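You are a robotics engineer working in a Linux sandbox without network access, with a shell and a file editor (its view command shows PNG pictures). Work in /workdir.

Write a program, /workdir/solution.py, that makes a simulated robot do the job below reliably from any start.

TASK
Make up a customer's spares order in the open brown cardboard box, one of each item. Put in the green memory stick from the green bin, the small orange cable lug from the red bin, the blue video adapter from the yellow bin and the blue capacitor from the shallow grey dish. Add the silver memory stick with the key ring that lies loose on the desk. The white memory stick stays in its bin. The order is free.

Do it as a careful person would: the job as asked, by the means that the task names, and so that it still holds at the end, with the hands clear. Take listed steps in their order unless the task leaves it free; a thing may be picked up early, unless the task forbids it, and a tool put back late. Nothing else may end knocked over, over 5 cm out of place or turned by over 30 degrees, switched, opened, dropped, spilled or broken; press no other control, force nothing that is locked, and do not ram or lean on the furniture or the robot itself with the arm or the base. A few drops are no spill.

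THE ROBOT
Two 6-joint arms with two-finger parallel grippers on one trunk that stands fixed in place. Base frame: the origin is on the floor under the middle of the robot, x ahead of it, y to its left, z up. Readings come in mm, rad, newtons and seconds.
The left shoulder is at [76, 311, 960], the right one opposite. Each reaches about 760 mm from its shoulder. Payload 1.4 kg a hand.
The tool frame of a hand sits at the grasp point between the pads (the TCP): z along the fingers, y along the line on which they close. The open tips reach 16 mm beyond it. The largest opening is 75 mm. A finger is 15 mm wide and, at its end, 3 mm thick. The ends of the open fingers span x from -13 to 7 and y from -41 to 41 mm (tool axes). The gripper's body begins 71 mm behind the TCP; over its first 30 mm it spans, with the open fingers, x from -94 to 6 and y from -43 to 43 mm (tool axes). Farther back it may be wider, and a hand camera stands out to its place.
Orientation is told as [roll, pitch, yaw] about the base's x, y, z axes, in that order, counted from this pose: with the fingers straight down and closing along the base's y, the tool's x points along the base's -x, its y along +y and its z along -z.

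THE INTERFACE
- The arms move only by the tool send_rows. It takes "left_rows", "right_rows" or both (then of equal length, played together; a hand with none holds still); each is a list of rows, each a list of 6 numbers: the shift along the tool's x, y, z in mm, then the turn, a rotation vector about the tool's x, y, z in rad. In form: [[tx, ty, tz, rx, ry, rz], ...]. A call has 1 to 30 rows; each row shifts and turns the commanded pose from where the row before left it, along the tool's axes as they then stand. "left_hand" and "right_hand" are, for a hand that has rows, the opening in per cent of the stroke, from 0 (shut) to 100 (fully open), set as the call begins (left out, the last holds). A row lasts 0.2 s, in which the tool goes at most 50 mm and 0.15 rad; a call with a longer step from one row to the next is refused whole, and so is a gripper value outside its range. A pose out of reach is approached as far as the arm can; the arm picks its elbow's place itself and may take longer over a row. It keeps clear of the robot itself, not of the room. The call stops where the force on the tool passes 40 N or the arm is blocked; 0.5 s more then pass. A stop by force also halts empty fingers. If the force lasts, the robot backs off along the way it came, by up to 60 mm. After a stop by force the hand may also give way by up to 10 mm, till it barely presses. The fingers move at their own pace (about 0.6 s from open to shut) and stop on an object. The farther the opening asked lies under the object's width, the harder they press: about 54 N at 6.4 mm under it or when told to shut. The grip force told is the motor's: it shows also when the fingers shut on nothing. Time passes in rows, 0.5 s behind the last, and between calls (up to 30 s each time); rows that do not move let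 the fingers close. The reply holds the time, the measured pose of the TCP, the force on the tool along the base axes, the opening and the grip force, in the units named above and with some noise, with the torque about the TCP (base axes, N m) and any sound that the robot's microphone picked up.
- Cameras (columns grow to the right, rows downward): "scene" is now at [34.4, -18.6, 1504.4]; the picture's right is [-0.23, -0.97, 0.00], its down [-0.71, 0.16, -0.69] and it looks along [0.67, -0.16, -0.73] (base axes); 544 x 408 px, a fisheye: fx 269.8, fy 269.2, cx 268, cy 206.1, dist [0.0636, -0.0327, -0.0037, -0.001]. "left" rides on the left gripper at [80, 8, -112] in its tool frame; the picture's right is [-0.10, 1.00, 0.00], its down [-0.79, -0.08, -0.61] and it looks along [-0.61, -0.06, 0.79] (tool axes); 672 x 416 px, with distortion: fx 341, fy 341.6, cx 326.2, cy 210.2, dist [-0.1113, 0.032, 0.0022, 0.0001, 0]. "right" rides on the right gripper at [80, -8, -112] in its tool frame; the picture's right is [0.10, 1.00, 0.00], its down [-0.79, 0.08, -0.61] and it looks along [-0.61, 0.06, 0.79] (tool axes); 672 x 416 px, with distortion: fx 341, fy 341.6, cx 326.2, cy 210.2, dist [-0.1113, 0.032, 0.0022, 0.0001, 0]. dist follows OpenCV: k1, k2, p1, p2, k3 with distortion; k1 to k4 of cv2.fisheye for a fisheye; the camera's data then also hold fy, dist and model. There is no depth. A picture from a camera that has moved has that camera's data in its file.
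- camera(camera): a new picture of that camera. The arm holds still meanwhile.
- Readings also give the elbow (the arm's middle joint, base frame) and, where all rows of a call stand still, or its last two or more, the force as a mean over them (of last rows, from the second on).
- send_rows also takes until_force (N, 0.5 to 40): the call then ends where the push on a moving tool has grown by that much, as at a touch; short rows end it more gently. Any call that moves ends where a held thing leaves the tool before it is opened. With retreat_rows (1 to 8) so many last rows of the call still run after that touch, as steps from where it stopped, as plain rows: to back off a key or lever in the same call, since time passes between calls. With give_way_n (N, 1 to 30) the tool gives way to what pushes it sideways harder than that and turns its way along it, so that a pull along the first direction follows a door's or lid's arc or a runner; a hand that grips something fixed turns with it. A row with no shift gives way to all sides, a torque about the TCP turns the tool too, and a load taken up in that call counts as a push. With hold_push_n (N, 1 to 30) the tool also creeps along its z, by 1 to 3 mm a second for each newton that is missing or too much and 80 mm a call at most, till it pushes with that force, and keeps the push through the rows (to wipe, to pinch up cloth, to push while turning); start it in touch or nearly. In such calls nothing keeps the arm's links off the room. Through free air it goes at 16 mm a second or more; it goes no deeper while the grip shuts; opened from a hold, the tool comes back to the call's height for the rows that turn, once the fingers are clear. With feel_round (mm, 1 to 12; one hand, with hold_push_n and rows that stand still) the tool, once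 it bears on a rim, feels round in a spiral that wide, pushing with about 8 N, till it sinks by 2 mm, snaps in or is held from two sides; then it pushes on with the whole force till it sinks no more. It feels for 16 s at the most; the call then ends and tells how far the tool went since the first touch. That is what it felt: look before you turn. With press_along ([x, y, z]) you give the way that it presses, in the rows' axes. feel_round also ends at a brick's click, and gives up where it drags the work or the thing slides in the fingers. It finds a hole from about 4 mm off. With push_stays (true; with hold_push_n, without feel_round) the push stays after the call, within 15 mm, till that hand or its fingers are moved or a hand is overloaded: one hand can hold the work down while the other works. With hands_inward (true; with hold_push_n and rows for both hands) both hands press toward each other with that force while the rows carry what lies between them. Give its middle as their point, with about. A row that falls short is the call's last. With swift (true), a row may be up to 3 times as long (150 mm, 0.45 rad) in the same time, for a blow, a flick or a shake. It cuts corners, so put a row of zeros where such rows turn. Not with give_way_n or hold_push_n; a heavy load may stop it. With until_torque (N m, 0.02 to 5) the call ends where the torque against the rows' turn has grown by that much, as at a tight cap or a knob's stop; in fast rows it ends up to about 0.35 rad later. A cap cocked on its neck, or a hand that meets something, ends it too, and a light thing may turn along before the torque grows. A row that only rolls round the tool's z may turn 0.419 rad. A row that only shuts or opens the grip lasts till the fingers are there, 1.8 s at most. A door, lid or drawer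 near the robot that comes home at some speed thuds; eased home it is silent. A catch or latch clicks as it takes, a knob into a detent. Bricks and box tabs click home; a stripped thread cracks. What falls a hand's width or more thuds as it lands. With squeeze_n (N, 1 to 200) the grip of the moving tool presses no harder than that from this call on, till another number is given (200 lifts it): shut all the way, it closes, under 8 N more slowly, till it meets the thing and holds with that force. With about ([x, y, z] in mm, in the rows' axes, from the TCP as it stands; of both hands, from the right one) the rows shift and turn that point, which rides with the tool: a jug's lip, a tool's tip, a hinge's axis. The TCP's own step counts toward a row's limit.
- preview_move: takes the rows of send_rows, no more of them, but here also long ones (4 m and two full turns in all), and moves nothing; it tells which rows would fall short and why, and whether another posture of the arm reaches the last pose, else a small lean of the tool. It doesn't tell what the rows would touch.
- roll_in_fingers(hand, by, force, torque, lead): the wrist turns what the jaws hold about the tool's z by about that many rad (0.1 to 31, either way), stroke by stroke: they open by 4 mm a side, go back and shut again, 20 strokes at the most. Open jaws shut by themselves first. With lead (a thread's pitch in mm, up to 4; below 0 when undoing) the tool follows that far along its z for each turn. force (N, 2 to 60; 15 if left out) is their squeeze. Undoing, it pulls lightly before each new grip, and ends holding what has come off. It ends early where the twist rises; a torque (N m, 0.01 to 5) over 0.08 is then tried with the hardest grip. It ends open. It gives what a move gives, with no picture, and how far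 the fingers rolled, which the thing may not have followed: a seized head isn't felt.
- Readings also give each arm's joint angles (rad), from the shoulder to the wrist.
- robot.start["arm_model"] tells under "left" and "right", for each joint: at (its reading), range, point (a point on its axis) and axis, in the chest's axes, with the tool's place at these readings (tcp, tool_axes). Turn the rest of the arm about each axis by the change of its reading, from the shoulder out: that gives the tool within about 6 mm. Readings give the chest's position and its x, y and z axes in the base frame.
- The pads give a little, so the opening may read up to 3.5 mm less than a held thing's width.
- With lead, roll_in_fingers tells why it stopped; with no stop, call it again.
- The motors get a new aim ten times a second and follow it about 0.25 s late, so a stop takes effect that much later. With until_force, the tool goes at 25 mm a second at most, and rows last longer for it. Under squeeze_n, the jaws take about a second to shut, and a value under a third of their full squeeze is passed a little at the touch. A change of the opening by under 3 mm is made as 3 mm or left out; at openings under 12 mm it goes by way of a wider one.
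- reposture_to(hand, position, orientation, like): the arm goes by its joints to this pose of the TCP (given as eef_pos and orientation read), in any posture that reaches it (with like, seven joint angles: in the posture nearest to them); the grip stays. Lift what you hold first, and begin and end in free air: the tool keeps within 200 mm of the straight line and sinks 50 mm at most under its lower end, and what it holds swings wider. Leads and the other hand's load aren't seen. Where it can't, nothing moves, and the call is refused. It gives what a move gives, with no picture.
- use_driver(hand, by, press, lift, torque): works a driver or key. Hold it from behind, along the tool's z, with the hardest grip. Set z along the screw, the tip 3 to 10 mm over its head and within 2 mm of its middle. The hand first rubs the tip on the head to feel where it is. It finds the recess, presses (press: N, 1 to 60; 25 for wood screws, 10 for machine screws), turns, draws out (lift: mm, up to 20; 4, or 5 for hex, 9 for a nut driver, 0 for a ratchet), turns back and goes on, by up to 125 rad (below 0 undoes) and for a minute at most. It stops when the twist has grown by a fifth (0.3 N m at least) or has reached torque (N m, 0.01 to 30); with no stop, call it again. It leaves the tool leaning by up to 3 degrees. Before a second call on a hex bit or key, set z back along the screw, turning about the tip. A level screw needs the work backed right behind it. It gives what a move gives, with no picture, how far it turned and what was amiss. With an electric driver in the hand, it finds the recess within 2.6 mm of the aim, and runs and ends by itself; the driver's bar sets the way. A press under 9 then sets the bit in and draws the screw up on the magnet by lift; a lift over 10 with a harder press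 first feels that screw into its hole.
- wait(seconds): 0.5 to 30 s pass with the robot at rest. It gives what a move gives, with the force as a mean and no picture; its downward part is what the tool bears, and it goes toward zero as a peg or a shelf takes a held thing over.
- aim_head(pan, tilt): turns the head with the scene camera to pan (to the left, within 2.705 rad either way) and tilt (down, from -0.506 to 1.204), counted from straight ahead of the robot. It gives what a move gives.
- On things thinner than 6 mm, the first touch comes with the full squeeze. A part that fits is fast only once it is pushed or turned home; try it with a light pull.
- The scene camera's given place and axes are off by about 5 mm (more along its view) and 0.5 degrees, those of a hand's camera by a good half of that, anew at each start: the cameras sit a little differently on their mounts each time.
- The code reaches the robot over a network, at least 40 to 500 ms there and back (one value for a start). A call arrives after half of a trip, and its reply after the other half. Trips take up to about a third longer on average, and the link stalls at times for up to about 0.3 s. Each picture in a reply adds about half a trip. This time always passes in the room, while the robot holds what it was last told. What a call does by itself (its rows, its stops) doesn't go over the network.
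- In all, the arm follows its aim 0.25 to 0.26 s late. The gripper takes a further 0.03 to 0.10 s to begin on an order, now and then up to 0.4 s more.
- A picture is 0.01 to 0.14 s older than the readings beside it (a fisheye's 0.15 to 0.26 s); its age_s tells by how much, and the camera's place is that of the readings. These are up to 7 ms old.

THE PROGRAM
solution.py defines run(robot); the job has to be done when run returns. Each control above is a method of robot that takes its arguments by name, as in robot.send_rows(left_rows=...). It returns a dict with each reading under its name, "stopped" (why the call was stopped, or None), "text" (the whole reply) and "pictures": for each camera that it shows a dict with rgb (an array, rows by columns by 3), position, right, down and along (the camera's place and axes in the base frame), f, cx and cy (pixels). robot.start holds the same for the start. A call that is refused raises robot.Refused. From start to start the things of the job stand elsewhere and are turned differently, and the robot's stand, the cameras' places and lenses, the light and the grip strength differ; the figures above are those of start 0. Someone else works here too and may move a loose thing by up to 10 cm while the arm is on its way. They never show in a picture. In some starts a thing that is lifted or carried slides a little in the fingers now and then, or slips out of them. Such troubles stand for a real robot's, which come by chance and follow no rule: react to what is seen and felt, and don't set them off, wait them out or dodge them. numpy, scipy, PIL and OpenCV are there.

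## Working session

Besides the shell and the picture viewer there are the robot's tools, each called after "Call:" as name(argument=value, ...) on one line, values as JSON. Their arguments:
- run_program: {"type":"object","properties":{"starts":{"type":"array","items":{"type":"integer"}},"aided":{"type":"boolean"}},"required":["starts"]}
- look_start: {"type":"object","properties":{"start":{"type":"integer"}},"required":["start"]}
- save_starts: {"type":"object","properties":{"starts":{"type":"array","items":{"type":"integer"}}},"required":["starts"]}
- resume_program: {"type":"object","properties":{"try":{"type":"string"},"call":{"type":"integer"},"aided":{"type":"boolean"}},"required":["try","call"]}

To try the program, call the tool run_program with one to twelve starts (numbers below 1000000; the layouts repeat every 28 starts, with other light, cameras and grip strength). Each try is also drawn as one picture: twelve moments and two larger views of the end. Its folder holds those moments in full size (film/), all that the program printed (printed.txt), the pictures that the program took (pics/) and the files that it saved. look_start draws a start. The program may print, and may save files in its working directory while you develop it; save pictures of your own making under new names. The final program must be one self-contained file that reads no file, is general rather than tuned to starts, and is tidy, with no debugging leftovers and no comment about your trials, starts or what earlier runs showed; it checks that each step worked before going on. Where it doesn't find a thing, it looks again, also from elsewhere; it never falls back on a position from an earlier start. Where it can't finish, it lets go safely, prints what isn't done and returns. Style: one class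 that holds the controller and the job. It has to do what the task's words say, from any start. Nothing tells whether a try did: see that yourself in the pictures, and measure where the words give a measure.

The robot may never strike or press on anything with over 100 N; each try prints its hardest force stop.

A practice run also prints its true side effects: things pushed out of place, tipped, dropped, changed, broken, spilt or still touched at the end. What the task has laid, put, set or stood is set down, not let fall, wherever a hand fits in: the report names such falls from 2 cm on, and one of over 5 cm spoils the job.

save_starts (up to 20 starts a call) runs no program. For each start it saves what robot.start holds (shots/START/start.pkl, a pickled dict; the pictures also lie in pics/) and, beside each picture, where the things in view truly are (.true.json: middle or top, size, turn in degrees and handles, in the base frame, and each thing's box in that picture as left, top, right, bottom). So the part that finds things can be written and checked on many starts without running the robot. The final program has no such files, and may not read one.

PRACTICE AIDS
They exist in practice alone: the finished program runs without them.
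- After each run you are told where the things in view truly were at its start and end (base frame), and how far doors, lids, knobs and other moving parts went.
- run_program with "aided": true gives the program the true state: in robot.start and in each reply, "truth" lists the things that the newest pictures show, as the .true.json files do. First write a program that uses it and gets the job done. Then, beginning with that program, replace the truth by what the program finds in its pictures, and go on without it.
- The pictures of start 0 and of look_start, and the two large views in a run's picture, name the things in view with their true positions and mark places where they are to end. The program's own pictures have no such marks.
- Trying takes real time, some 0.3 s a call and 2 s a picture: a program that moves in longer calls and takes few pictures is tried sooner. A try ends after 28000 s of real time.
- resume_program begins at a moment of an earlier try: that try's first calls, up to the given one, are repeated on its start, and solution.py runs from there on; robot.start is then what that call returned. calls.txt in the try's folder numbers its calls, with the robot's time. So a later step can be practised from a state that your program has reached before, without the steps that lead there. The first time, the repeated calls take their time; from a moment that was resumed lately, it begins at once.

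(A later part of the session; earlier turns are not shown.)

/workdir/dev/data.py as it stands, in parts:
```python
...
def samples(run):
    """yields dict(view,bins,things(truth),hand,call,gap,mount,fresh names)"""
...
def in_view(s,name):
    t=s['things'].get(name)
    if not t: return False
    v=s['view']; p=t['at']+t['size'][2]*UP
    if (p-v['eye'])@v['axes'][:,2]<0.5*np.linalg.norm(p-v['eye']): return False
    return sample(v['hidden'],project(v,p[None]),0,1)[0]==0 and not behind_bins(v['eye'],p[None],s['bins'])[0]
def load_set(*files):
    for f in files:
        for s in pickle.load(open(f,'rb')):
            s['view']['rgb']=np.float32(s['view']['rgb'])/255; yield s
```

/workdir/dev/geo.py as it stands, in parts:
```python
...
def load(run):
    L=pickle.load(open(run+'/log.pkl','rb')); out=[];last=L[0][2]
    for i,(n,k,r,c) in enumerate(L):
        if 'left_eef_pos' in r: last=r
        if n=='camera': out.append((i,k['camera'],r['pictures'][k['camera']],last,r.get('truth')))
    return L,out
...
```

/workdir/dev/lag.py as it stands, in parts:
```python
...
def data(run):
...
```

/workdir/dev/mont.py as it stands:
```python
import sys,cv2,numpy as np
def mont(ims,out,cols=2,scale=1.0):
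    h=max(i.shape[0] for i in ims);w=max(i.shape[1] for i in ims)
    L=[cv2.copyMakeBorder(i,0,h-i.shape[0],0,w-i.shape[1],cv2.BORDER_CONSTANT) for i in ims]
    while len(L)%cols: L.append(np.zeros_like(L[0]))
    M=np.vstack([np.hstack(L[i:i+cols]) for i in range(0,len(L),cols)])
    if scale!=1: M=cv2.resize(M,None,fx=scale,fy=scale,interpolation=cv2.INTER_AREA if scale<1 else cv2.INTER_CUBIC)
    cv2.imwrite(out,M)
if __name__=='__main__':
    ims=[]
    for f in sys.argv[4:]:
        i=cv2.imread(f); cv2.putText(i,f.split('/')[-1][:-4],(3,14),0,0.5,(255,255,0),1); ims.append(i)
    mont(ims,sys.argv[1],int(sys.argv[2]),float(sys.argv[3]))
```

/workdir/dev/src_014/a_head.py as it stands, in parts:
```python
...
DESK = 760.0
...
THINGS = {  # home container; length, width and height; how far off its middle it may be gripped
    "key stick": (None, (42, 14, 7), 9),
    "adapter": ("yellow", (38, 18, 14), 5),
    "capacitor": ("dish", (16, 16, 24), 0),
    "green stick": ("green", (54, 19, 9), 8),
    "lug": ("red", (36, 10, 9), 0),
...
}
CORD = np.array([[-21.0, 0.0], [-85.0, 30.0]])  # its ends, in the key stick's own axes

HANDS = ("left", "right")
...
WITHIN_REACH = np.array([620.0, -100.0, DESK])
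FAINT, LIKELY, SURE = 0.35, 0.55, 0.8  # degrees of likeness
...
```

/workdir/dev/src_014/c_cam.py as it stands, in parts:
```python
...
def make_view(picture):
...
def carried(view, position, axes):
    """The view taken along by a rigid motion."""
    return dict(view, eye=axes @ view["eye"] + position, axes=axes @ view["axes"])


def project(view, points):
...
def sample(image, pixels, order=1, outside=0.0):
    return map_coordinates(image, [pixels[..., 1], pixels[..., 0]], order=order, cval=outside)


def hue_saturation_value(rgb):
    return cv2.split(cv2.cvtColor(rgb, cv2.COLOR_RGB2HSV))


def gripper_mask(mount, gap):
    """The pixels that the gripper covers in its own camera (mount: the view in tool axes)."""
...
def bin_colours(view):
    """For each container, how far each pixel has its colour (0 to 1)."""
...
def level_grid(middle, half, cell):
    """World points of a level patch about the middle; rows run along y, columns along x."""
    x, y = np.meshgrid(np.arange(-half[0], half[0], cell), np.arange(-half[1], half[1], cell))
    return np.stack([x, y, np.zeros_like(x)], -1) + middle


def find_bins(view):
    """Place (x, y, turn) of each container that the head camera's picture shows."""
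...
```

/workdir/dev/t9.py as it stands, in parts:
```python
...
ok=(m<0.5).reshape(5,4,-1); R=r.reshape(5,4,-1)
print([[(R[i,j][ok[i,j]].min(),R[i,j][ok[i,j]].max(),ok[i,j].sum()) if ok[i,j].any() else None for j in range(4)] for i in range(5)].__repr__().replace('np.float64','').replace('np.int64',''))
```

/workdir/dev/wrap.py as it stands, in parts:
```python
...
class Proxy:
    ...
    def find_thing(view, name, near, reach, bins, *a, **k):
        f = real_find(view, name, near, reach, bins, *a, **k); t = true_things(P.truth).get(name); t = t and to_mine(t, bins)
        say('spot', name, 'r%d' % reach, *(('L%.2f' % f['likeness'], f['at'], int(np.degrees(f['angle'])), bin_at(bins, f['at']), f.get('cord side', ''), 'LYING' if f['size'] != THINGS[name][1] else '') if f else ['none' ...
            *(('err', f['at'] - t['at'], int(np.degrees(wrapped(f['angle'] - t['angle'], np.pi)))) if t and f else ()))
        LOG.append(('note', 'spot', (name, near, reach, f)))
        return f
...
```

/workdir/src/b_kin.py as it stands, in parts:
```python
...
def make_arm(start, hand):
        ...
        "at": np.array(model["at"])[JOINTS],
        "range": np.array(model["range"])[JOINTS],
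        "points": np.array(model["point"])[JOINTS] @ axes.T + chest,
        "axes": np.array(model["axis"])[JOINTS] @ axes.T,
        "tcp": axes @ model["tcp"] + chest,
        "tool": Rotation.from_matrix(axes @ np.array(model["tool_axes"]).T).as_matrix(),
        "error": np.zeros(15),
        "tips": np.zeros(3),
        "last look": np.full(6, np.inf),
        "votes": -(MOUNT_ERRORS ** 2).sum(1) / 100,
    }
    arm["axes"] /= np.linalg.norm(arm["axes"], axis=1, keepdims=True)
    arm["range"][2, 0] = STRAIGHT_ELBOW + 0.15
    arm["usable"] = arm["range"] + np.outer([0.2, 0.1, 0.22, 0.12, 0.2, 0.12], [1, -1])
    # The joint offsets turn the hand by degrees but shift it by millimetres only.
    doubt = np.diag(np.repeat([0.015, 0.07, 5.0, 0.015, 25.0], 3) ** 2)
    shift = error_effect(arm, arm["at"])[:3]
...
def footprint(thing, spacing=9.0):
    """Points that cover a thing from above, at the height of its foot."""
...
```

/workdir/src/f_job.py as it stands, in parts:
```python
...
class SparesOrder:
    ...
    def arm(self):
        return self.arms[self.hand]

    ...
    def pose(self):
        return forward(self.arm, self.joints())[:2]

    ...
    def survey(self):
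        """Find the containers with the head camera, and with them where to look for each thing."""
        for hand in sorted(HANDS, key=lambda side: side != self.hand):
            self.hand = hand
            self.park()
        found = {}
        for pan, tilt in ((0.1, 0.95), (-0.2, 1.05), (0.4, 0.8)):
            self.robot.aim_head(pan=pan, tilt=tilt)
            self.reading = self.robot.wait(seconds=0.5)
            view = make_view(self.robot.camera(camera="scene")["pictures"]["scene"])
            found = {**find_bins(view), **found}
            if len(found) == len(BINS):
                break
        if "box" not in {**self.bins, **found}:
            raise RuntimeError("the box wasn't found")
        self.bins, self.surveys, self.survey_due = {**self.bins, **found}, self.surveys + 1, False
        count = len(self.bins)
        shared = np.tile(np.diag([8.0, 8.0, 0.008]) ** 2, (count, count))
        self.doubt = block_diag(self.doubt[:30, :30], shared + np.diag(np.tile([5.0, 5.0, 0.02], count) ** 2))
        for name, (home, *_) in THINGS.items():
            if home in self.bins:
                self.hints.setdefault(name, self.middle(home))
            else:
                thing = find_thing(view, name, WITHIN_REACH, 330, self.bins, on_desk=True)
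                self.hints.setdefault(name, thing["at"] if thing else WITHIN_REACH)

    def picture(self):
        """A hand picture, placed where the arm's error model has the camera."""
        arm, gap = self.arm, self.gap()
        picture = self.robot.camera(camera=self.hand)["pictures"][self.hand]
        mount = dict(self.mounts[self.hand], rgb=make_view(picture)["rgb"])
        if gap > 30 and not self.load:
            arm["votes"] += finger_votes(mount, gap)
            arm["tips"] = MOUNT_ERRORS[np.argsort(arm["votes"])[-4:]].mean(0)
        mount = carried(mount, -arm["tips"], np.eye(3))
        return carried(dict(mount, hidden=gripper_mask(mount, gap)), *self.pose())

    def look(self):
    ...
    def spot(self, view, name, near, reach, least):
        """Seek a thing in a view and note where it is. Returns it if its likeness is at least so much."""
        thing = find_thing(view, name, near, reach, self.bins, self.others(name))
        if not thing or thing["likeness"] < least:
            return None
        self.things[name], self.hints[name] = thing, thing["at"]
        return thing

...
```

View /workdir/view/m.png

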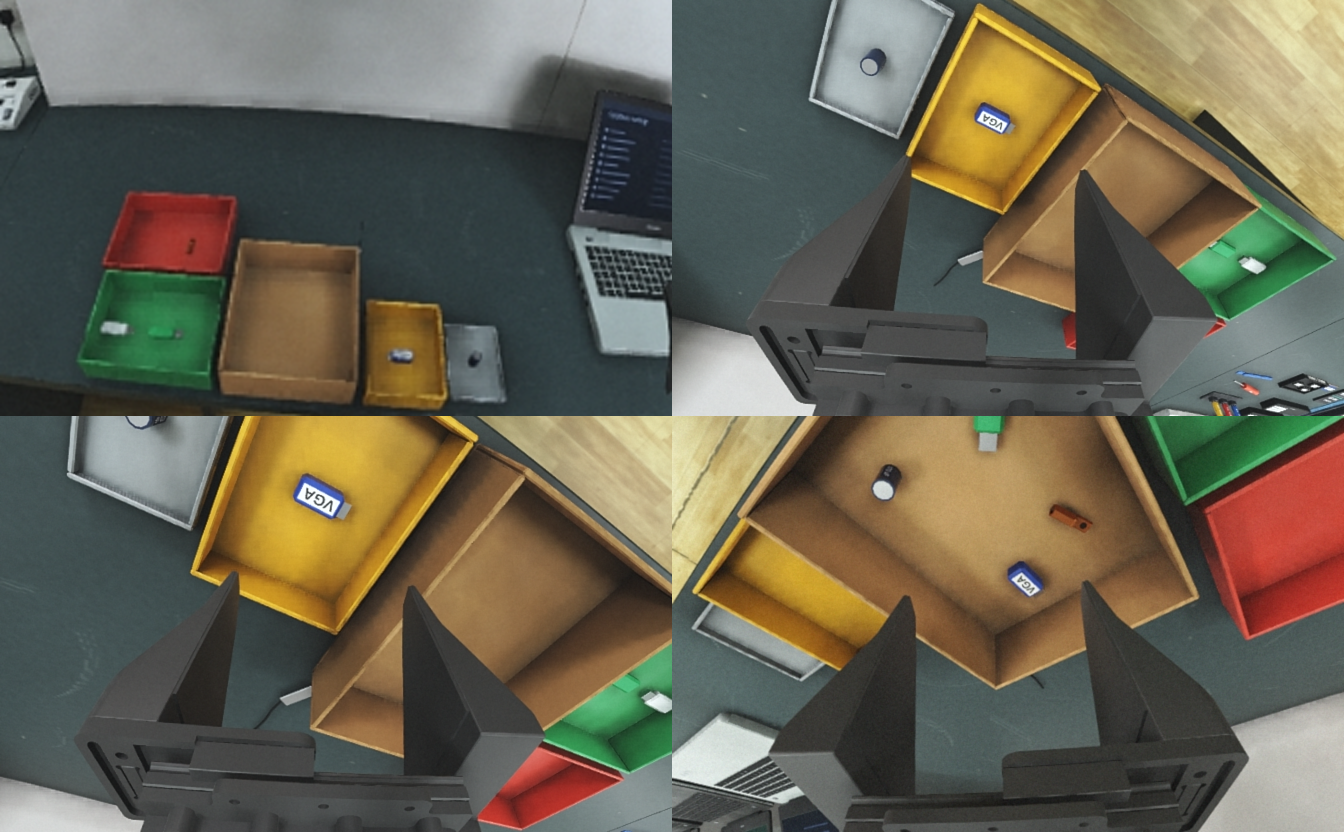

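```bash
cd /workdir; cat dev/data.py dev/mk.py dev/t22.py dev/all22.sh; cat > dev/stat.py <<'E'
import re,glob,sys,collections,numpy as np
D=collections.defaultdict(list)
for run in sys.argv[1:]:
    for l in open(run+'/notes.txt'):
        m=re.match(r'(\d+) t\d+ spot (.*) r(\d+) L([\d.]+) .*err \[(.*)\] (-?\d+)',l)
        if m:
            e=np.hypot(*[float(x) for x in m[5].split()][:2]); r=int(m[3])
            D[m[2],'head' if r==330 else 'near' if r==15 else 'wide',e<12].append(float(m[4]))
for k in sorted(D):
    v=np.sort(D[k]); print(k,len(v),v[:8].tolist() if k[2] else v[::-1][:8].tolist(), 'median %.2f'%np.median(v))
E
python3 dev/stat.py runs/01[346]*
```

```text
import sys,pickle,glob,os
exec(''.join(open(f).read() for f in sorted(glob.glob('src/[a-e]*.py'))+['dev/truth.py']))
def to_mine(thing,bins,known):
    B=[t for t in known.values() if t['name'] in TRUE_NAMES.values()]
    t=min(B,key=lambda t:np.linalg.norm(np.array(t['centre'])-thing['at']))
    k=[k for k,v in TRUE_NAMES.items() if v==t['name']][0]; a=wrapped(np.radians(t['yaw']),np.pi)
    return dict(thing,at=from_bin(bins[k],into_bin([*t['centre'][:2],a],thing['at'])),angle=thing['angle']-a+bins[k][2])
def samples(run):
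    """yields dict(view,bins,things(truth),hand,call,gap,mount,fresh names)"""
    L=pickle.load(open(f'runs/{run}/log.pkl','rb')); known={}; n=0; pic=None
    start=L[0][2]; gaps={h:75 for h in HANDS}; mounts={}
    for h in HANDS:
        axes=Rotation.from_euler('xyz',start[h+'_orientation']).as_matrix()@DOWNWARD; p=np.array(start[h+'_eef_pos'])
        mounts[h]=carried(make_view(start['pictures'][h]),-axes.T@p,axes.T)
    for e in L[1:]:
        if e[0]!='note':
            n+=1; r=e[2]
            for h in HANDS: gaps[h]=r.get(h+'_finger_gap',gaps[h])
            if 'truth' in r: merge_truth(known,r['truth'])
            if e[0]=='camera':
                cam=e[1]['camera']; pic=r['pictures'][cam]; fresh=r.get('truth',[])
                if cam=='scene':
                    v=make_view(pic); b=find_bins(v)
                    if known: yield dict(view=v,bins=b,things={k:to_mine(t,b,known) for k,t in true_things(known).items()},hand='scene',call=n,run=run,gap=0,fresh=fresh)
        elif e[1]=='fit':
            hand,fit,bins,tips=e[2]
            v=make_view(pic); v.update({k:fit['view'][k] for k in('eye','axes')})
            v['hidden']=gripper_mask(carried(dict(mounts[hand],rgb=v['rgb']),-tips[hand],np.eye(3)),gaps[hand])
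            b=fit['bins']
            yield dict(view=v,bins=b,things={k:to_mine(t,b,known) for k,t in true_things(known).items()} if known else {},hand=hand,call=n,run=run,gap=gaps[hand],fresh=fresh,count=fit['count'])
def top_view(view,at,z,half=45,cell=0.5):
    g=level_grid([at[0],at[1],z],(half,half),cell); px=project(view,g).astype(np.float32)
    im=cv2.remap(view['rgb'],px[...,0],px[...,1],cv2.INTER_LINEAR); hid=sample(view['hidden'],px,0,1)
    return im,hid
def in_view(s,name):
    t=s['things'].get(name)
    if not t: return False
    v=s['view']; p=t['at']+t['size'][2]*UP
    if (p-v['eye'])@v['axes'][:,2]<0.5*np.linalg.norm(p-v['eye']): return False
    return sample(v['hidden'],project(v,p[None]),0,1)[0]==0 and not behind_bins(v['eye'],p[None],s['bins'])[0]
def load_set(*files):
    for f in files:
        for s in pickle.load(open(f,'rb')):
            s['view']['rgb']=np.float32(s['view']['rgb'])/255; yield s
exec(open('dev/data.py').read())
S=[]
for run in sys.argv[2:]:
    for s in samples(run):
        s['view']['rgb']=np.uint8(np.round(s['view']['rgb']*255)); S.append(s)
pickle.dump(S,open(sys.argv[1],'wb')); print(len(S))
exec(open('dev/data.py').read())
from mont import mont
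import time
np.set_printoptions(precision=1,suppress=True,linewidth=200)
name=sys.argv[1]; S=list(load_set(*(sys.argv[2:] or ['view/set1.pkl']))); ims=[]; rows=[]; t0=time.time()
rng=np.random.default_rng(0)
for s in S:
    t=s['things'].get(name)
    if s['hand']=='scene' or not t or t['at'][2]>768 or not in_view(s,name): continue
    d=t['at']-s['view']['eye']
    if np.linalg.norm(d)>340: continue
    near=t['at']+np.r_[rng.uniform(-30,30,2),0]
    f=find_thing(s['view'],name,near,100,s['bins'])
    fake=find_thing(s['view'],name,near,100,s['bins'],[dict(t,size=(t['size'][0]+24,t['size'][1]+24,0))])
    e=f['at']-t['at'] if f else np.full(3,99.); a=np.degrees(wrapped(f['angle']-t['angle'],np.pi))*is_oblong(t) if f else 99
    own=turn(-t['angle'])@e; L=f['likeness'] if f else 0; Lf=fake['likeness'] if fake else 0
    home=bin_at(s['bins'],t['at'])
    flip=f and name=='key stick' and (abs(wrapped(f['angle']-t['angle']))>1 or f['cord side']!=-1)
    rows.append((L,Lf,own[0],own[1],a,home==THINGS[name][0]))
    bad=L<0.7 or np.linalg.norm(e)>6 or abs(a)>8 or flip or f['size']!=t['size']
    if 1:
        for g in [f]*int(bad)+([fake] if Lf>0.5 else []):
            c=g['at'] if g is fake and g else t['at']
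            im,hid=top_view(s['view'],c,t['at'][2]+t['size'][2],half=50,cell=0.5); im=np.uint8(im[...,::-1]*255*np.where(hid>0,.6,1)[...,None]).copy()
            if g:
                for p in footprint(g): cv2.circle(im,tuple(np.int32((p[:2]-c[:2]+50)*2)),1,(255,0,255),-1)
            cv2.putText(im,f"{s['run'][1:].replace('start','')}:{s['call']} {'FAKE ' if g is fake else ''}{g['likeness'] if g else 0:.2f}",(2,12),0,0.4,(255,255,0),1); ims.append(im)
R=np.array(rows); print(name,len(R),'%.2fs each'%((time.time()-t0)/len(R)/2))
for k in (1,0):
    r=R[R[:,5]==k]
    if not len(r): continue
    g=r[r[:,0]>.5]
    print('home' if k else 'else',len(r),'L pct',np.round(np.percentile(r[:,0],[0,10,50,90]),2).tolist(),'fake',np.round(np.percentile(r[:,1],[50,90,100]),2).tolist(),'bias',np.median(g[:,2:5],0),'p90',np.percentile(np.abs(g[:,2:5]),90,axis=0) if len(g) else '')
if ims: mont(ims[:35],f"view/{name[0]}.png",7)
(for n in "key stick" adapter ; do python3 dev/t22.py "$n" "$@"; done) > view/a.txt & (for n in capacitor "green stick" lug "white stick"; do python3 dev/t22.py "$n" "$@"; done) > view/b.txt; wait; cat view/a.txt view/b.txt
('adapter', 'near', np.False_) 2 [0.35, 0.07] median 0.21
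('adapter', 'near', np.True_) 54 [0.0, 0.0, 0.01, 0.4, 0.54, 0.6, 0.81, 1.0] median 1.13
('adapter', 'wide', np.False_) 5 [0.36, 0.17, 0.07, 0.0, 0.0] median 0.07
('adapter', 'wide', np.True_) 50 [0.0, 0.0, 0.01, 0.54, 0.56, 0.64, 0.78, 0.87] median 1.11
('capacitor', 'head', np.True_) 1 [0.17] median 0.17
('capacitor', 'near', np.False_) 1 [0.46] median 0.46
('capacitor', 'near', np.True_) 70 [0.32, 0.32, 0.38, 0.39, 0.4, 0.49, 0.7, 0.71] median 1.37
('capacitor', 'wide', np.False_) 6 [0.46, 0.4, 0.32, 0.28, 0.27, 0.17] median 0.30
('capacitor', 'wide', np.True_) 57 [0.02, 0.04, 0.15, 0.32, 0.38, 0.39, 0.4, 0.63] median 1.15
('green stick', 'near', np.True_) 50 [0.56, 0.79, 0.85, 0.94, 1.01, 1.01, 1.02, 1.03] median 1.06
('green stick', 'wide', np.False_) 2 [0.16, 0.1] median 0.13
('green stick', 'wide', np.True_) 42 [0.9, 0.9, 0.92, 0.93, 0.93, 0.93, 0.95, 0.99] median 1.12
('key stick', 'head', np.False_) 2 [0.34, 0.31] median 0.33
('key stick', 'head', np.True_) 14 [0.49, 0.5, 0.5, 0.55, 0.55, 0.55, 0.55, 0.55] median 0.55
('key stick', 'near', np.False_) 6 [0.86, 0.52, 0.48, 0.44, 0.44, 0.37] median 0.46
('key stick', 'near', np.True_) 156 [0.39, 0.42, 0.44, 0.49, 0.58, 0.59, 0.6, 0.63] median 1.06
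('key stick', 'wide', np.False_) 12 [1.04, 1.03, 0.81, 0.67, 0.64, 0.64, 0.57, 0.55] median 0.60
('key stick', 'wide', np.True_) 82 [0.14, 0.18, 0.26, 0.36, 0.4, 0.5, 0.54, 0.59] median 1.06
('lug', 'near', np.True_) 47 [0.0, 0.25, 0.57, 0.66, 0.66, 0.75, 0.79, 0.86] median 1.23
('lug', 'wide', np.False_) 6 [0.58, 0.31, 0.01, 0.0, 0.0, 0.0] median 0.01
('lug', 'wide', np.True_) 43 [0.08, 0.25, 0.9, 1.03, 1.04, 1.14, 1.16, 1.17] median 1.23
('white stick', 'wide', np.True_) 14 [1.01, 1.01, 1.01, 1.01, 1.01, 1.01, 1.01, 1.01] median 1.01
```

```bash
cd /workdir; export OMP_NUM_THREADS=1 OPENBLAS_NUM_THREADS=1; python3 dev/mk.py view/set2.pkl 013_start1 013_start7 014_start12 014_start15 014_start21 014_start5 016_start30 016_start38 016_start48 016_start49 016_start54 016_start55
cat > dev/t32.py <<'E'
exec(open('dev/data.py').read())
import collections
S=list(load_set(sys.argv[1]))[int(sys.argv[2])::4]; D=collections.defaultdict(list)
for s in S:
    if s['hand']=='scene': continue
    for name,t in s['things'].items():
        if t['at'][2]>768 or not in_view(s,name) or np.linalg.norm(t['at']-s['view']['eye'])>340: continue
        row={}
        for o in THINGS:
            f=find_thing(s['view'],o,t['at'],10,s['bins']); row[o]=f['likeness'] if f else 0
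        D[name].append((s['run'],s['call'],row))
pickle.dump(dict(D),open(f'/tmp/conf{sys.argv[2]}.pkl','wb'))
E
time (python3 dev/t32.py view/set2.pkl 0 & python3 dev/t32.py view/set2.pkl 2; wait)
cat > dev/t33.py <<'E'
import pickle,numpy as np
A,B=[pickle.load(open(f'/tmp/conf{i}.pkl','rb')) for i in (0,2)]
for n in A:
    R=A[n]+B.get(n,[]); print(n,len(R),'own p5/p50 %.2f %.2f'%tuple(np.percentile([r[2][n] for r in R],[5,50])),{o:tuple(np.percentile([r[2][o] for r in R],[50,100]).round(2).tolist()) for o in R[0][2] if o!=n})
    print('   beaten',[(r[0][4:],r[1],round(r[2][n],2),max(r[2],key=r[2].get),round(max(r[2].values()),2)) for r in R if max(r[2],key=r[2].get)!=n and max(r[2].values())>.35])
E
python3 dev/t33.py | sed 's/np.float64//g'
```

```text
Traceback (most recent call last):
  File "/workdir/dev/mk.py", line 4, in <module>
    for s in samples(run):
             ~~~~~~~^^^^^
  File "<string>", line 24, in samples
  File "<string>", line 7, in to_mine
KeyError: 'dish'
Traceback (most recent call last):
  File "/workdir/dev/t32.py", line 3, in <module>
    S=list(load_set(sys.argv[1]))[int(sys.argv[2])::4]; D=collections.defaultdict(list)
      ~~~~^^^^^^^^^^^^^^^^^^^^^^^
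  File "<string>", line 43, in load_set
FileNotFoundError: [Errno 2] No such file or directory: 'view/set2.pkl'
Traceback (most recent call last):
  File "/workdir/dev/t32.py", line 3, in <module>
    S=list(load_set(sys.argv[1]))[int(sys.argv[2])::4]; D=collections.defaultdict(list)
      ~~~~^^^^^^^^^^^^^^^^^^^^^^^
  File "<string>", line 43, in load_set
FileNotFoundError: [Errno 2] No such file or directory: 'view/set2.pkl'

real	0m0.575s
user	0m0.965s
sys	0m0.107s
Traceback (most recent call last):
  File "/workdir/dev/t33.py", line 2, in <module>
    A,B=[pickle.load(open(f'/tmp/conf{i}.pkl','rb')) for i in (0,2)]
                     ~~~~^^^^^^^^^^^^^^^^^^^^^^^^^^
FileNotFoundError: [Errno 2] No such file or directory: '/tmp/conf0.pkl'
```

```bash
cd /workdir; export OMP_NUM_THREADS=1 OPENBLAS_NUM_THREADS=1; sed -i "s/    B=\[t for t in known.values() if t\['name'\] in TRUE_NAMES.values()\]/    B=[t for t in known.values() if t['name'] in [TRUE_NAMES[k] for k in bins]]/" dev/data.py;  python3 dev/mk.py view/set2.pkl 013_start1 013_start7 014_start12 014_start15 014_start21 014_start5 016_start30 016_start38 016_start48 016_start49 016_start54 016_start55
time (python3 dev/t32.py view/set2.pkl 0 & python3 dev/t32.py view/set2.pkl 2; wait); python3 dev/t33.py | sed 's/np.float64//g'; grep -h survey runs/01[346]*/notes.txt | awk '{print $1, NF}' | tr '\n' ';'; grep -L "survey.*dish" runs/01[346]*/notes.txt
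```

```text
645
5 30;5 30;5 29;4 30;5 29;4 30;37 29;5 31;5 30;116 29;11 24;5 30;4 31;5 33;5 29;4 31;runs/016_start30/notes.txt
real	6m47.621s
user	6m34.719s
sys	0m7.661s
Traceback (most recent call last):
  File "/workdir/dev/t33.py", line 2, in <module>
    A,B=[pickle.load(open(f'/tmp/conf{i}.pkl','rb')) for i in (0,2)]
                     ~~~~^^^^^^^^^^^^^^^^^^^^^^^^^^
FileNotFoundError: [Errno 2] No such file or directory: '/tmp/conf0.pkl'
```

```bash
cd /workdir; free -g | head -2; sed -i 's/for i in (0,2)\]/for i in (2,2)]; B={}/' dev/t33.py; python3 dev/t33.py | sed 's/np.float64//g'; cat > dev/t34.py <<'E'
exec(open('dev/data.py').read())
from mont import mont
ims=[]
for run in sys.argv[1:]:
    L=pickle.load(open(f'runs/{run}/log.pkl','rb')); n=0
    for e in L[1:]:
        if e[0]=='note': continue
        n+=1
        if e[0]=='camera' and e[1]['camera']=='scene':
            v=make_view(e[2]['pictures']['scene']); b=find_bins(v); print(run,n,list(b))
            ims+=[np.uint8(v['rgb'][...,::-1]*255),np.uint8(np.dstack([bin_colours(v)['dish']]*3)*255)]
mont(ims,'view/m.png',2,.8)
E
python3 dev/t34.py 016_start30
```

```text
               total        used        free      shared  buff/cache   available
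Mem:               3           0           3           0           0           3
adapter 50 own p5/p50 0.45 1.12 {'key stick': (0.54, 0.8), 'capacitor': (0.24, 0.59), 'green stick': (0.0, 0.53), 'lug': (0.07, 0.34), 'white stick': (0.66, 0.9)}
   beaten [('start15', 172, (0.0), 'white stick', (0.44)), ('start54', 137, 0, 'green stick', (0.53))]
key stick 52 own p5/p50 0.28 1.03 {'adapter': (0.0, 0.45), 'capacitor': (0.01, 0.48), 'green stick': (0.0, 0.28), 'lug': (0.0, 0.19), 'white stick': (0.76, 0.95)}
   beaten [('start1', 18, (0.63), 'white stick', (0.8)), ('start1', 32, (0.63), 'white stick', (0.8)), ('start38', 144, (0.8), 'white stick', (0.95)), ('start48', 21, (0.57), 'white stick', (0.64)), ('start48', 124, (0.2), 'adapter', (0.45)), ('start54', 15, (0.58), 'white stick', (0.74))]
capacitor 46 own p5/p50 0.17 1.06 {'key stick': (0.0, 0.67), 'adapter': (0.0, 0.26), 'green stick': (0.0, 0.08), 'lug': (0.0, 0.17), 'white stick': (0.0, 0.57)}
   beaten [('start15', 127, (0.38), 'key stick', (0.67)), ('start38', 175, (0.54), 'white stick', (0.57))]
green stick 25 own p5/p50 0.00 1.01 {'key stick': (0.23, 0.39), 'adapter': (0.0, 0.0), 'capacitor': (0.01, 0.04), 'lug': (0.0, 0.36), 'white stick': (0.18, 0.25)}
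   beaten [('start38', 190, 0, 'lug', (0.36))]
white stick 13 own p5/p50 0.63 1.00 {'key stick': (0.63, 0.8), 'adapter': (0.0, 0.0), 'capacitor': (0.01, 0.07), 'green stick': (0.49, 0.51), 'lug': (0.0, 0.0)}
   beaten [('start7', 105, (0.73), 'key stick', (0.8)), ('start49', 66, (0.48), 'key stick', (0.54))]
lug 29 own p5/p50 0.99 1.20 {'key stick': (0.0, 0.05), 'adapter': (0.0, 0.0), 'capacitor': (0.0, 0.0), 'green stick': (0.0, 0.0), 'white stick': (0.0, 0.0)}
   beaten []
016_start30 5 ['box', 'green', 'red', 'yellow']
016_start30 8 ['box', 'green', 'red', 'yellow']
016_start30 11 ['box', 'green', 'red', 'yellow']
```

View /workdir/view/m.png

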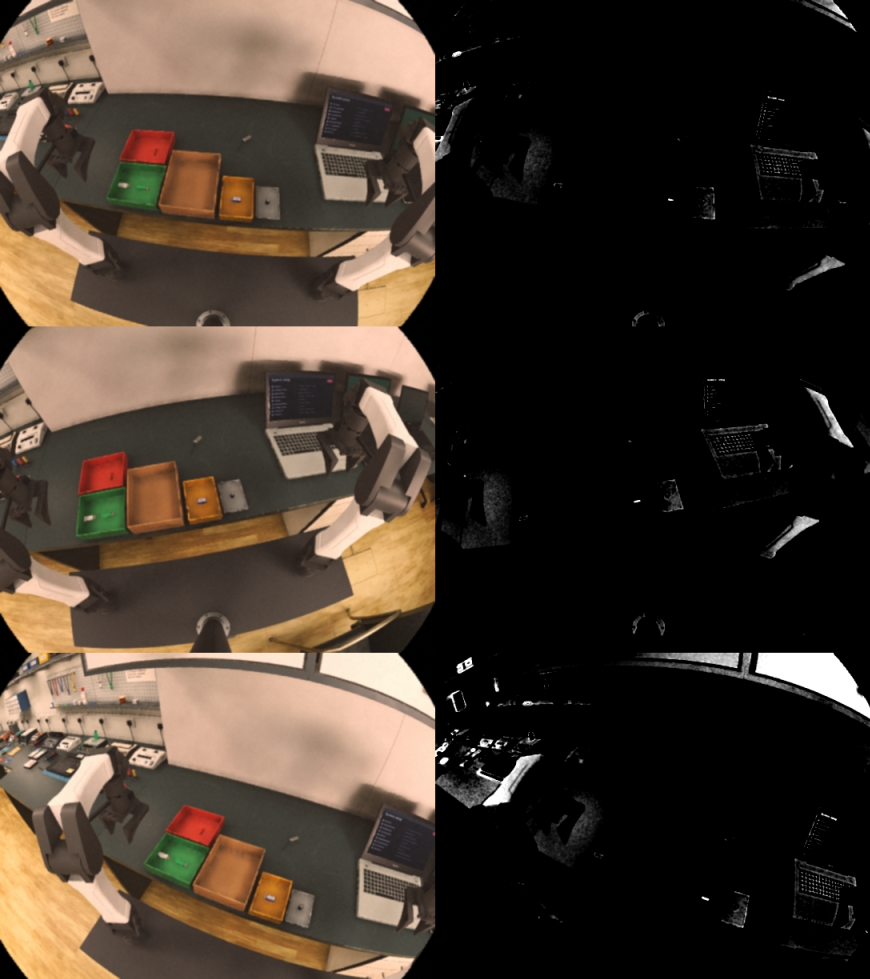

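```bash
cd /workdir; cat > dev/t35.py <<'E'
exec(open('dev/data.py').read())
np.set_printoptions(precision=2,suppress=True,linewidth=200)
def ch(px): m=np.median(px,0); return m[[0,2]]/m[1]
def neutral(rgb):
    px=rgb[::4,::4].reshape(-1,3); g=np.ones(3,np.float32)
    for lim in (.4,.25,.15):
        p=px*g; s=1-p.min(1)/np.maximum(p.max(1),1e-3); k=(s<lim)&(p.max(1)>.4)&(px.max(1)<.97)
        m=np.median(px[k],0); g=m.mean()/m
    return m[[0,2]]/m[1]
for run in sys.argv[1:]:
    D={}
    for s in samples(run):
        v=s['view']; px=project(v,level_grid([660,-150,DESK],(60,90),8.)); ok=sample(v['hidden'],px,0,1)==0
        desk=ch(np.stack([sample(v['rgb'][...,c],px[ok]) for c in range(3)],-1)) if ok.sum()>100 and s['hand']!='left' else [np.nan]*2
        if s['hand']=='scene': ref=neutral(v['rgb'])
        else: ref=ch(v['rgb'][cv2.erode(v['hidden'],np.ones((21,21),np.uint8))>0])
        D.setdefault(s['hand'],[]).append(np.r_[ref,desk/ref])
    print(run[4:],' '.join('%s %s±%s'%(h[:2],np.nanmedian(D[h],0),np.nanstd(D[h],0)[:2]) for h in D).replace('nan','').replace('  ',''))
E
python3 dev/t35.py 013_start1 013_start7 014_start12 014_start15 014_start21 014_start5 016_start30 016_start38 016_start48 016_start49 016_start54 016_start55 2>&1 | grep -v Warn | grep start
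```

```text
start1 sc [1.03 0.97 0.84 1.05]±[0. 0.] ri [1.02 0.98 0.83 1.04]±[0.02 0.02] le [1.01 0.99]±[0.04 0.02]
start7 sc [1.02 0.96 0.85 1.02]±[0. 0.] ri [1.03 0.95 0.85 1.03]±[0.01 0.01] le [1.03 0.92]±[0.03 0.01]
start12 sc [1.01 0.93 0.84 1.02]±[0. 0.] ri [1.02 0.95 0.84 1.03]±[0.02 0.02] le [1.02 0.91]±[0.04 0.01]
start15 sc [1.01 1. 0.83 1.01]±[0. 0.] ri [1.10.94 0.84 1.01]±[0.02 0.03] le [1.1 0.9]±[0.04 0.02]
start21 sc [1.06 0.95 0.85 1.01]±[0. 0.] ri [1.04 0.94 0.84 1.03]±[0.02 0.02] le [1.06 0.95]±[0.03 0.01]
start5 sc [1.08 0.91 0.85 0.99]±[0. 0.] ri [0.93 0.99 0.86 1.]±[0.02 0.02] le [1.06 0.92]±[0.04 0.02]
start30 sc [1.21 0.86 0.86 1.01]±[0. 0.] ri [0.99 0.95 0.84 1.03]±[0.02 0.01] le [1.05 0.9 ]±[0.02 0.01]
start38 sc [1.03 0.95 0.83 1.02]±[0. 0.] ri [1.05 0.95 0.83 1.03]±[0.02 0.02] le [1.03 0.96]±[0.01 0.01]
start48 sc [0.99 1. 0.83 1.02]±[0. 0.] ri [1.08 0.93 0.83 1.03]±[0.02 0.03] le [1.04 0.9 ]±[0.04 0.02]
start49 sc [0.97 0.98 0.84 1.04]±[0. 0.] ri [1.02 0.93 0.83 1.04]±[0.02 0.02] le [1.05 0.92]±[0.02 0.01]
start54 sc [1.05 0.91 0.84 1.]±[0. 0.] ri [1.05 0.93 0.83 1.03]±[0.03 0.02] le [1.09 0.89]±[0.02 0.02]
start55 sc [0.96 1.01 0.83 1.03]±[0. 0.] ri [0.99 0.98 0.83 1.03]±[0.02 0.02] le [1. 0.92]±[0.02 0.01]
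```

```bash
cd /workdir; cat > dev/ed.py <<'E'
def sub(path, old, new):
    s=open(path).read(); assert s.count(old)==1,(path,old,s.count(old)); open(path,'w').write(s.replace(old,new))
E
python3 - <<'E'
import sys; sys.path.insert(0,'dev')
from ed import sub
sub('src/a_head.py','''CORD = np''','''DESK_TINT = np.array([0.87, 1.0, 0.97])  # red, green and blue of the desk and of the grippers, free of a camera's cast
GRIPPER_TINT = np.array([1.03, 1.0, 0.95])
CORD = np''')
sub('src/c_cam.py','''def hue_saturation_value(rgb):''','''def balanced(view, seen, tint):
    """The view without its colour cast, given colours seen on something of a known tint."""
    gain = tint / np.maximum(np.median(seen, 0), 0.01)
    return dict(view, rgb=np.float32(np.minimum(view["rgb"] * gain / gain.mean(), 1)))


def head_view(picture):
    view = make_view(picture)
    pixels = project(view, level_grid([650, -150, DESK], (100, 150), 8.0)).reshape(-1, 2)
    return balanced(view, np.stack([sample(channel, pixels) for channel in cv2.split(view["rgb"])], -1), DESK_TINT)


def hue_saturation_value(rgb):''')
sub('src/b_kin.py','''        "last look":''','''        "tints": [],
        "last look":''')
sub('src/f_job.py','''            view = make_view(self.robot.camera(camera="scene")["pictures"]["scene"])''','''            view = head_view(self.robot.camera(camera="scene")["pictures"]["scene"])''')
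sub('src/f_job.py','''        return carried(dict(mount, hidden=gripper_mask(mount, gap)), *self.pose())
''','''        mount["hidden"] = gripper_mask(mount, gap)
        tint = np.median(mount["rgb"][mount["hidden"] > 0], 0) + 1e-3
        arm["tints"].append(tint / tint[1])
        return carried(balanced(mount, arm["tints"], GRIPPER_TINT), *self.pose())
''')
sub('src/f_job.py','''thing["at"] if thing else WITHIN_REACH)''','''thing["at"] if thing and thing["likeness"] > FAINT else WITHIN_REACH)''')
sub('src/f_job.py','''        thing = find_thing(view, name, near, reach, self.bins, self.others(name))
        if not thing or thing["likeness"] < least:
            return None
''','''        thing = recognise(view, name, near, reach, self.bins, self.others(name), least)
        if not thing:
            return None
''')
open('src/d_see.py','a').write('''

def recognise(view, name, near, reach, bins, others, least):
    """The best match with at least so much likeness, unless another of the things explains that spot better."""
    for _ in range(3):
        thing = find_thing(view, name, near, reach, bins, others)
        if not thing or thing["likeness"] < least:
            break
        if thing["likeness"] > SURE + 0.1:
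            return thing
        rivals = filter(None, (find_thing(view, other, thing["at"], 0, bins) for other in THINGS if other != name))
        rivals = [rival for rival in rivals if rival["likeness"] > max(SURE, thing["likeness"])
                  and np.linalg.norm(footprint(rival) - thing["at"], axis=1).min() < 10]
        if not rivals:
            return thing
        others = [*others, *rivals]
    return None
''')
sub('dev/data.py','''v=make_view(pic); b=find_bins(v)''','''v=head_view(pic); b=find_bins(v)''')
sub('dev/data.py','''            b=fit['bins']
''','''            b=fit['bins']; t=np.median(v['rgb'][v['hidden']>0],0)+1e-3; tints[hand].append(t/t[1]); v=balanced(v,tints[hand],GRIPPER_TINT)
''')
sub('dev/data.py','''mounts={}
''','''mounts={}; tints={h:[] for h in HANDS}
''')
sub('dev/t22.py','''S=list(load_set(*(sys.argv[2:] or ['view/set1.pkl'])))''','''S=load_set(*(sys.argv[2:] or ['view/set1.pkl']))''')
sub('dev/data.py','''            s['view']['rgb']=np.float32(s['view']['rgb'])/255; yield s''','''            yield dict(s,view=dict(s['view'],rgb=np.float32(s['view']['rgb'])/255))''')
sub('dev/t34.py','v=make_view(','v=head_view(')
E
cat > dev/t36.py <<'E'
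exec(open('dev/data.py').read())
import geo,tr
np.set_printoptions(precision=1,suppress=True,linewidth=200)
for run in sys.argv[1:]:
    for s in samples(run):
        if s['hand']!='scene': break
        f=find_thing(s['view'],'key stick',WITHIN_REACH,330,s['bins'],on_desk=True)
        print(run,s['call'],len(s['bins']),'%.2f'%f['likeness'],f['at']-s['things']['key stick']['at'])
E
export OMP_NUM_THREADS=1 OPENBLAS_NUM_THREADS=1; R="013_start1 013_start7 014_start12 014_start15 014_start21 014_start5 016_start30 016_start38 016_start48 016_start49 016_start54 016_start55"; python3 dev/t36.py $R; python3 dev/mk.py view/set2.pkl $R; time timeout 560 sh dev/all22.sh view/set2.pkl
```

```text
013_start1 5 5 0.49 [-0.7 -4.4  0. ]
013_start7 5 5 0.55 [-2.8  0.4  0. ]
014_start12 4 5 0.50 [-6.4 -7.3  0. ]
014_start15 5 5 0.55 [-3.8  6.7  0. ]
014_start21 5 5 0.50 [3.2 3.8 0. ]
014_start5 5 5 0.55 [-1.8 -0.9  0. ]
016_start30 5 5 0.52 [3.6 8.1 0. ]
016_start30 8 5 0.48 [2.9 3.4 0. ]
016_start30 11 5 0.55 [4.6 1.4 0. ]
016_start38 5 5 0.55 [-0.6  0.5  0. ]
016_start48 4 5 0.55 [-4.1 -3.   0. ]
016_start49 5 5 0.55 [1.6 4.1 0. ]
016_start54 5 5 0.56 [-1.8 -2.3  0. ]
016_start55 4 5 0.29 [-291.2 -104.8    0. ]
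645
Still running in the background as job /tmp/bash_jobs.1000/76e959837e5e (pid 4442).
```

```bash
cd /workdir; sleep 45; cat view/a.txt view/b.txt; pgrep -af t22; ls -la view/*.png | tail -12
```

```text
key stick 213 0.75s each
home 90 L pct [0.28, 0.63, 1.06, 1.07] fake [0.0, 0.21, 0.47] bias [0.2 0.9 0.4] p90 [4.2 3.3 2.5]
else 123 L pct [0.23, 0.52, 1.04, 1.07] fake [0.35, 0.71, 0.79] bias [-0.9  0.6  0.7] p90 [2.5 2.1 5.4]
capacitor 184 0.95s each
home 102 L pct [0.26, 0.4, 1.33, 1.52] fake [0.28, 0.38, 0.63] bias [ 0.6 -0.2  0. ] p90 [3.6 1.  0. ]
else 82 L pct [0.0, 0.55, 1.05, 1.34] fake [0.22, 0.32, 0.41] bias [-0.4 -0.7  0. ] p90 [1.6 2.8 0. ]
green stick 131 0.71s each
home 96 L pct [0.0, 0.47, 1.04, 1.1] fake [0.47, 0.72, 0.89] bias [-0.2 -0.3 -0.8] p90 [1.3 1.  2.3]
else 35 L pct [0.0, 0.22, 1.13, 1.14] fake [0.1, 0.28, 0.51] bias [-0.7 -0.   0.1] p90 [1.7 1.6 3.5]
-rw-r--r-- 1 agent agent  364540 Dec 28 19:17 view/a.png
-rw-r--r-- 1 agent agent 1301893 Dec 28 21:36 view/c.png
-rw-r--r-- 1 agent agent 1311644 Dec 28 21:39 view/g.png
-rw-r--r-- 1 agent agent 1380615 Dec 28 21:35 view/k.png
-rw-r--r-- 1 agent agent  455941 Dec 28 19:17 view/l.png
-rw-r--r-- 1 agent agent  697811 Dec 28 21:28 view/m.png
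-rw-r--r-- 1 agent agent 1015222 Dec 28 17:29 view/m2.png
-rw-r--r-- 1 agent agent 4167095 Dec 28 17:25 view/scene0.png
-rw-r--r-- 1 agent agent 4111866 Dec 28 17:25 view/scene12.png
-rw-r--r-- 1 agent agent 1361148 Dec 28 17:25 view/scene24.png
-rw-r--r-- 1 agent agent  166763 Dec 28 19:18 view/w.png
```

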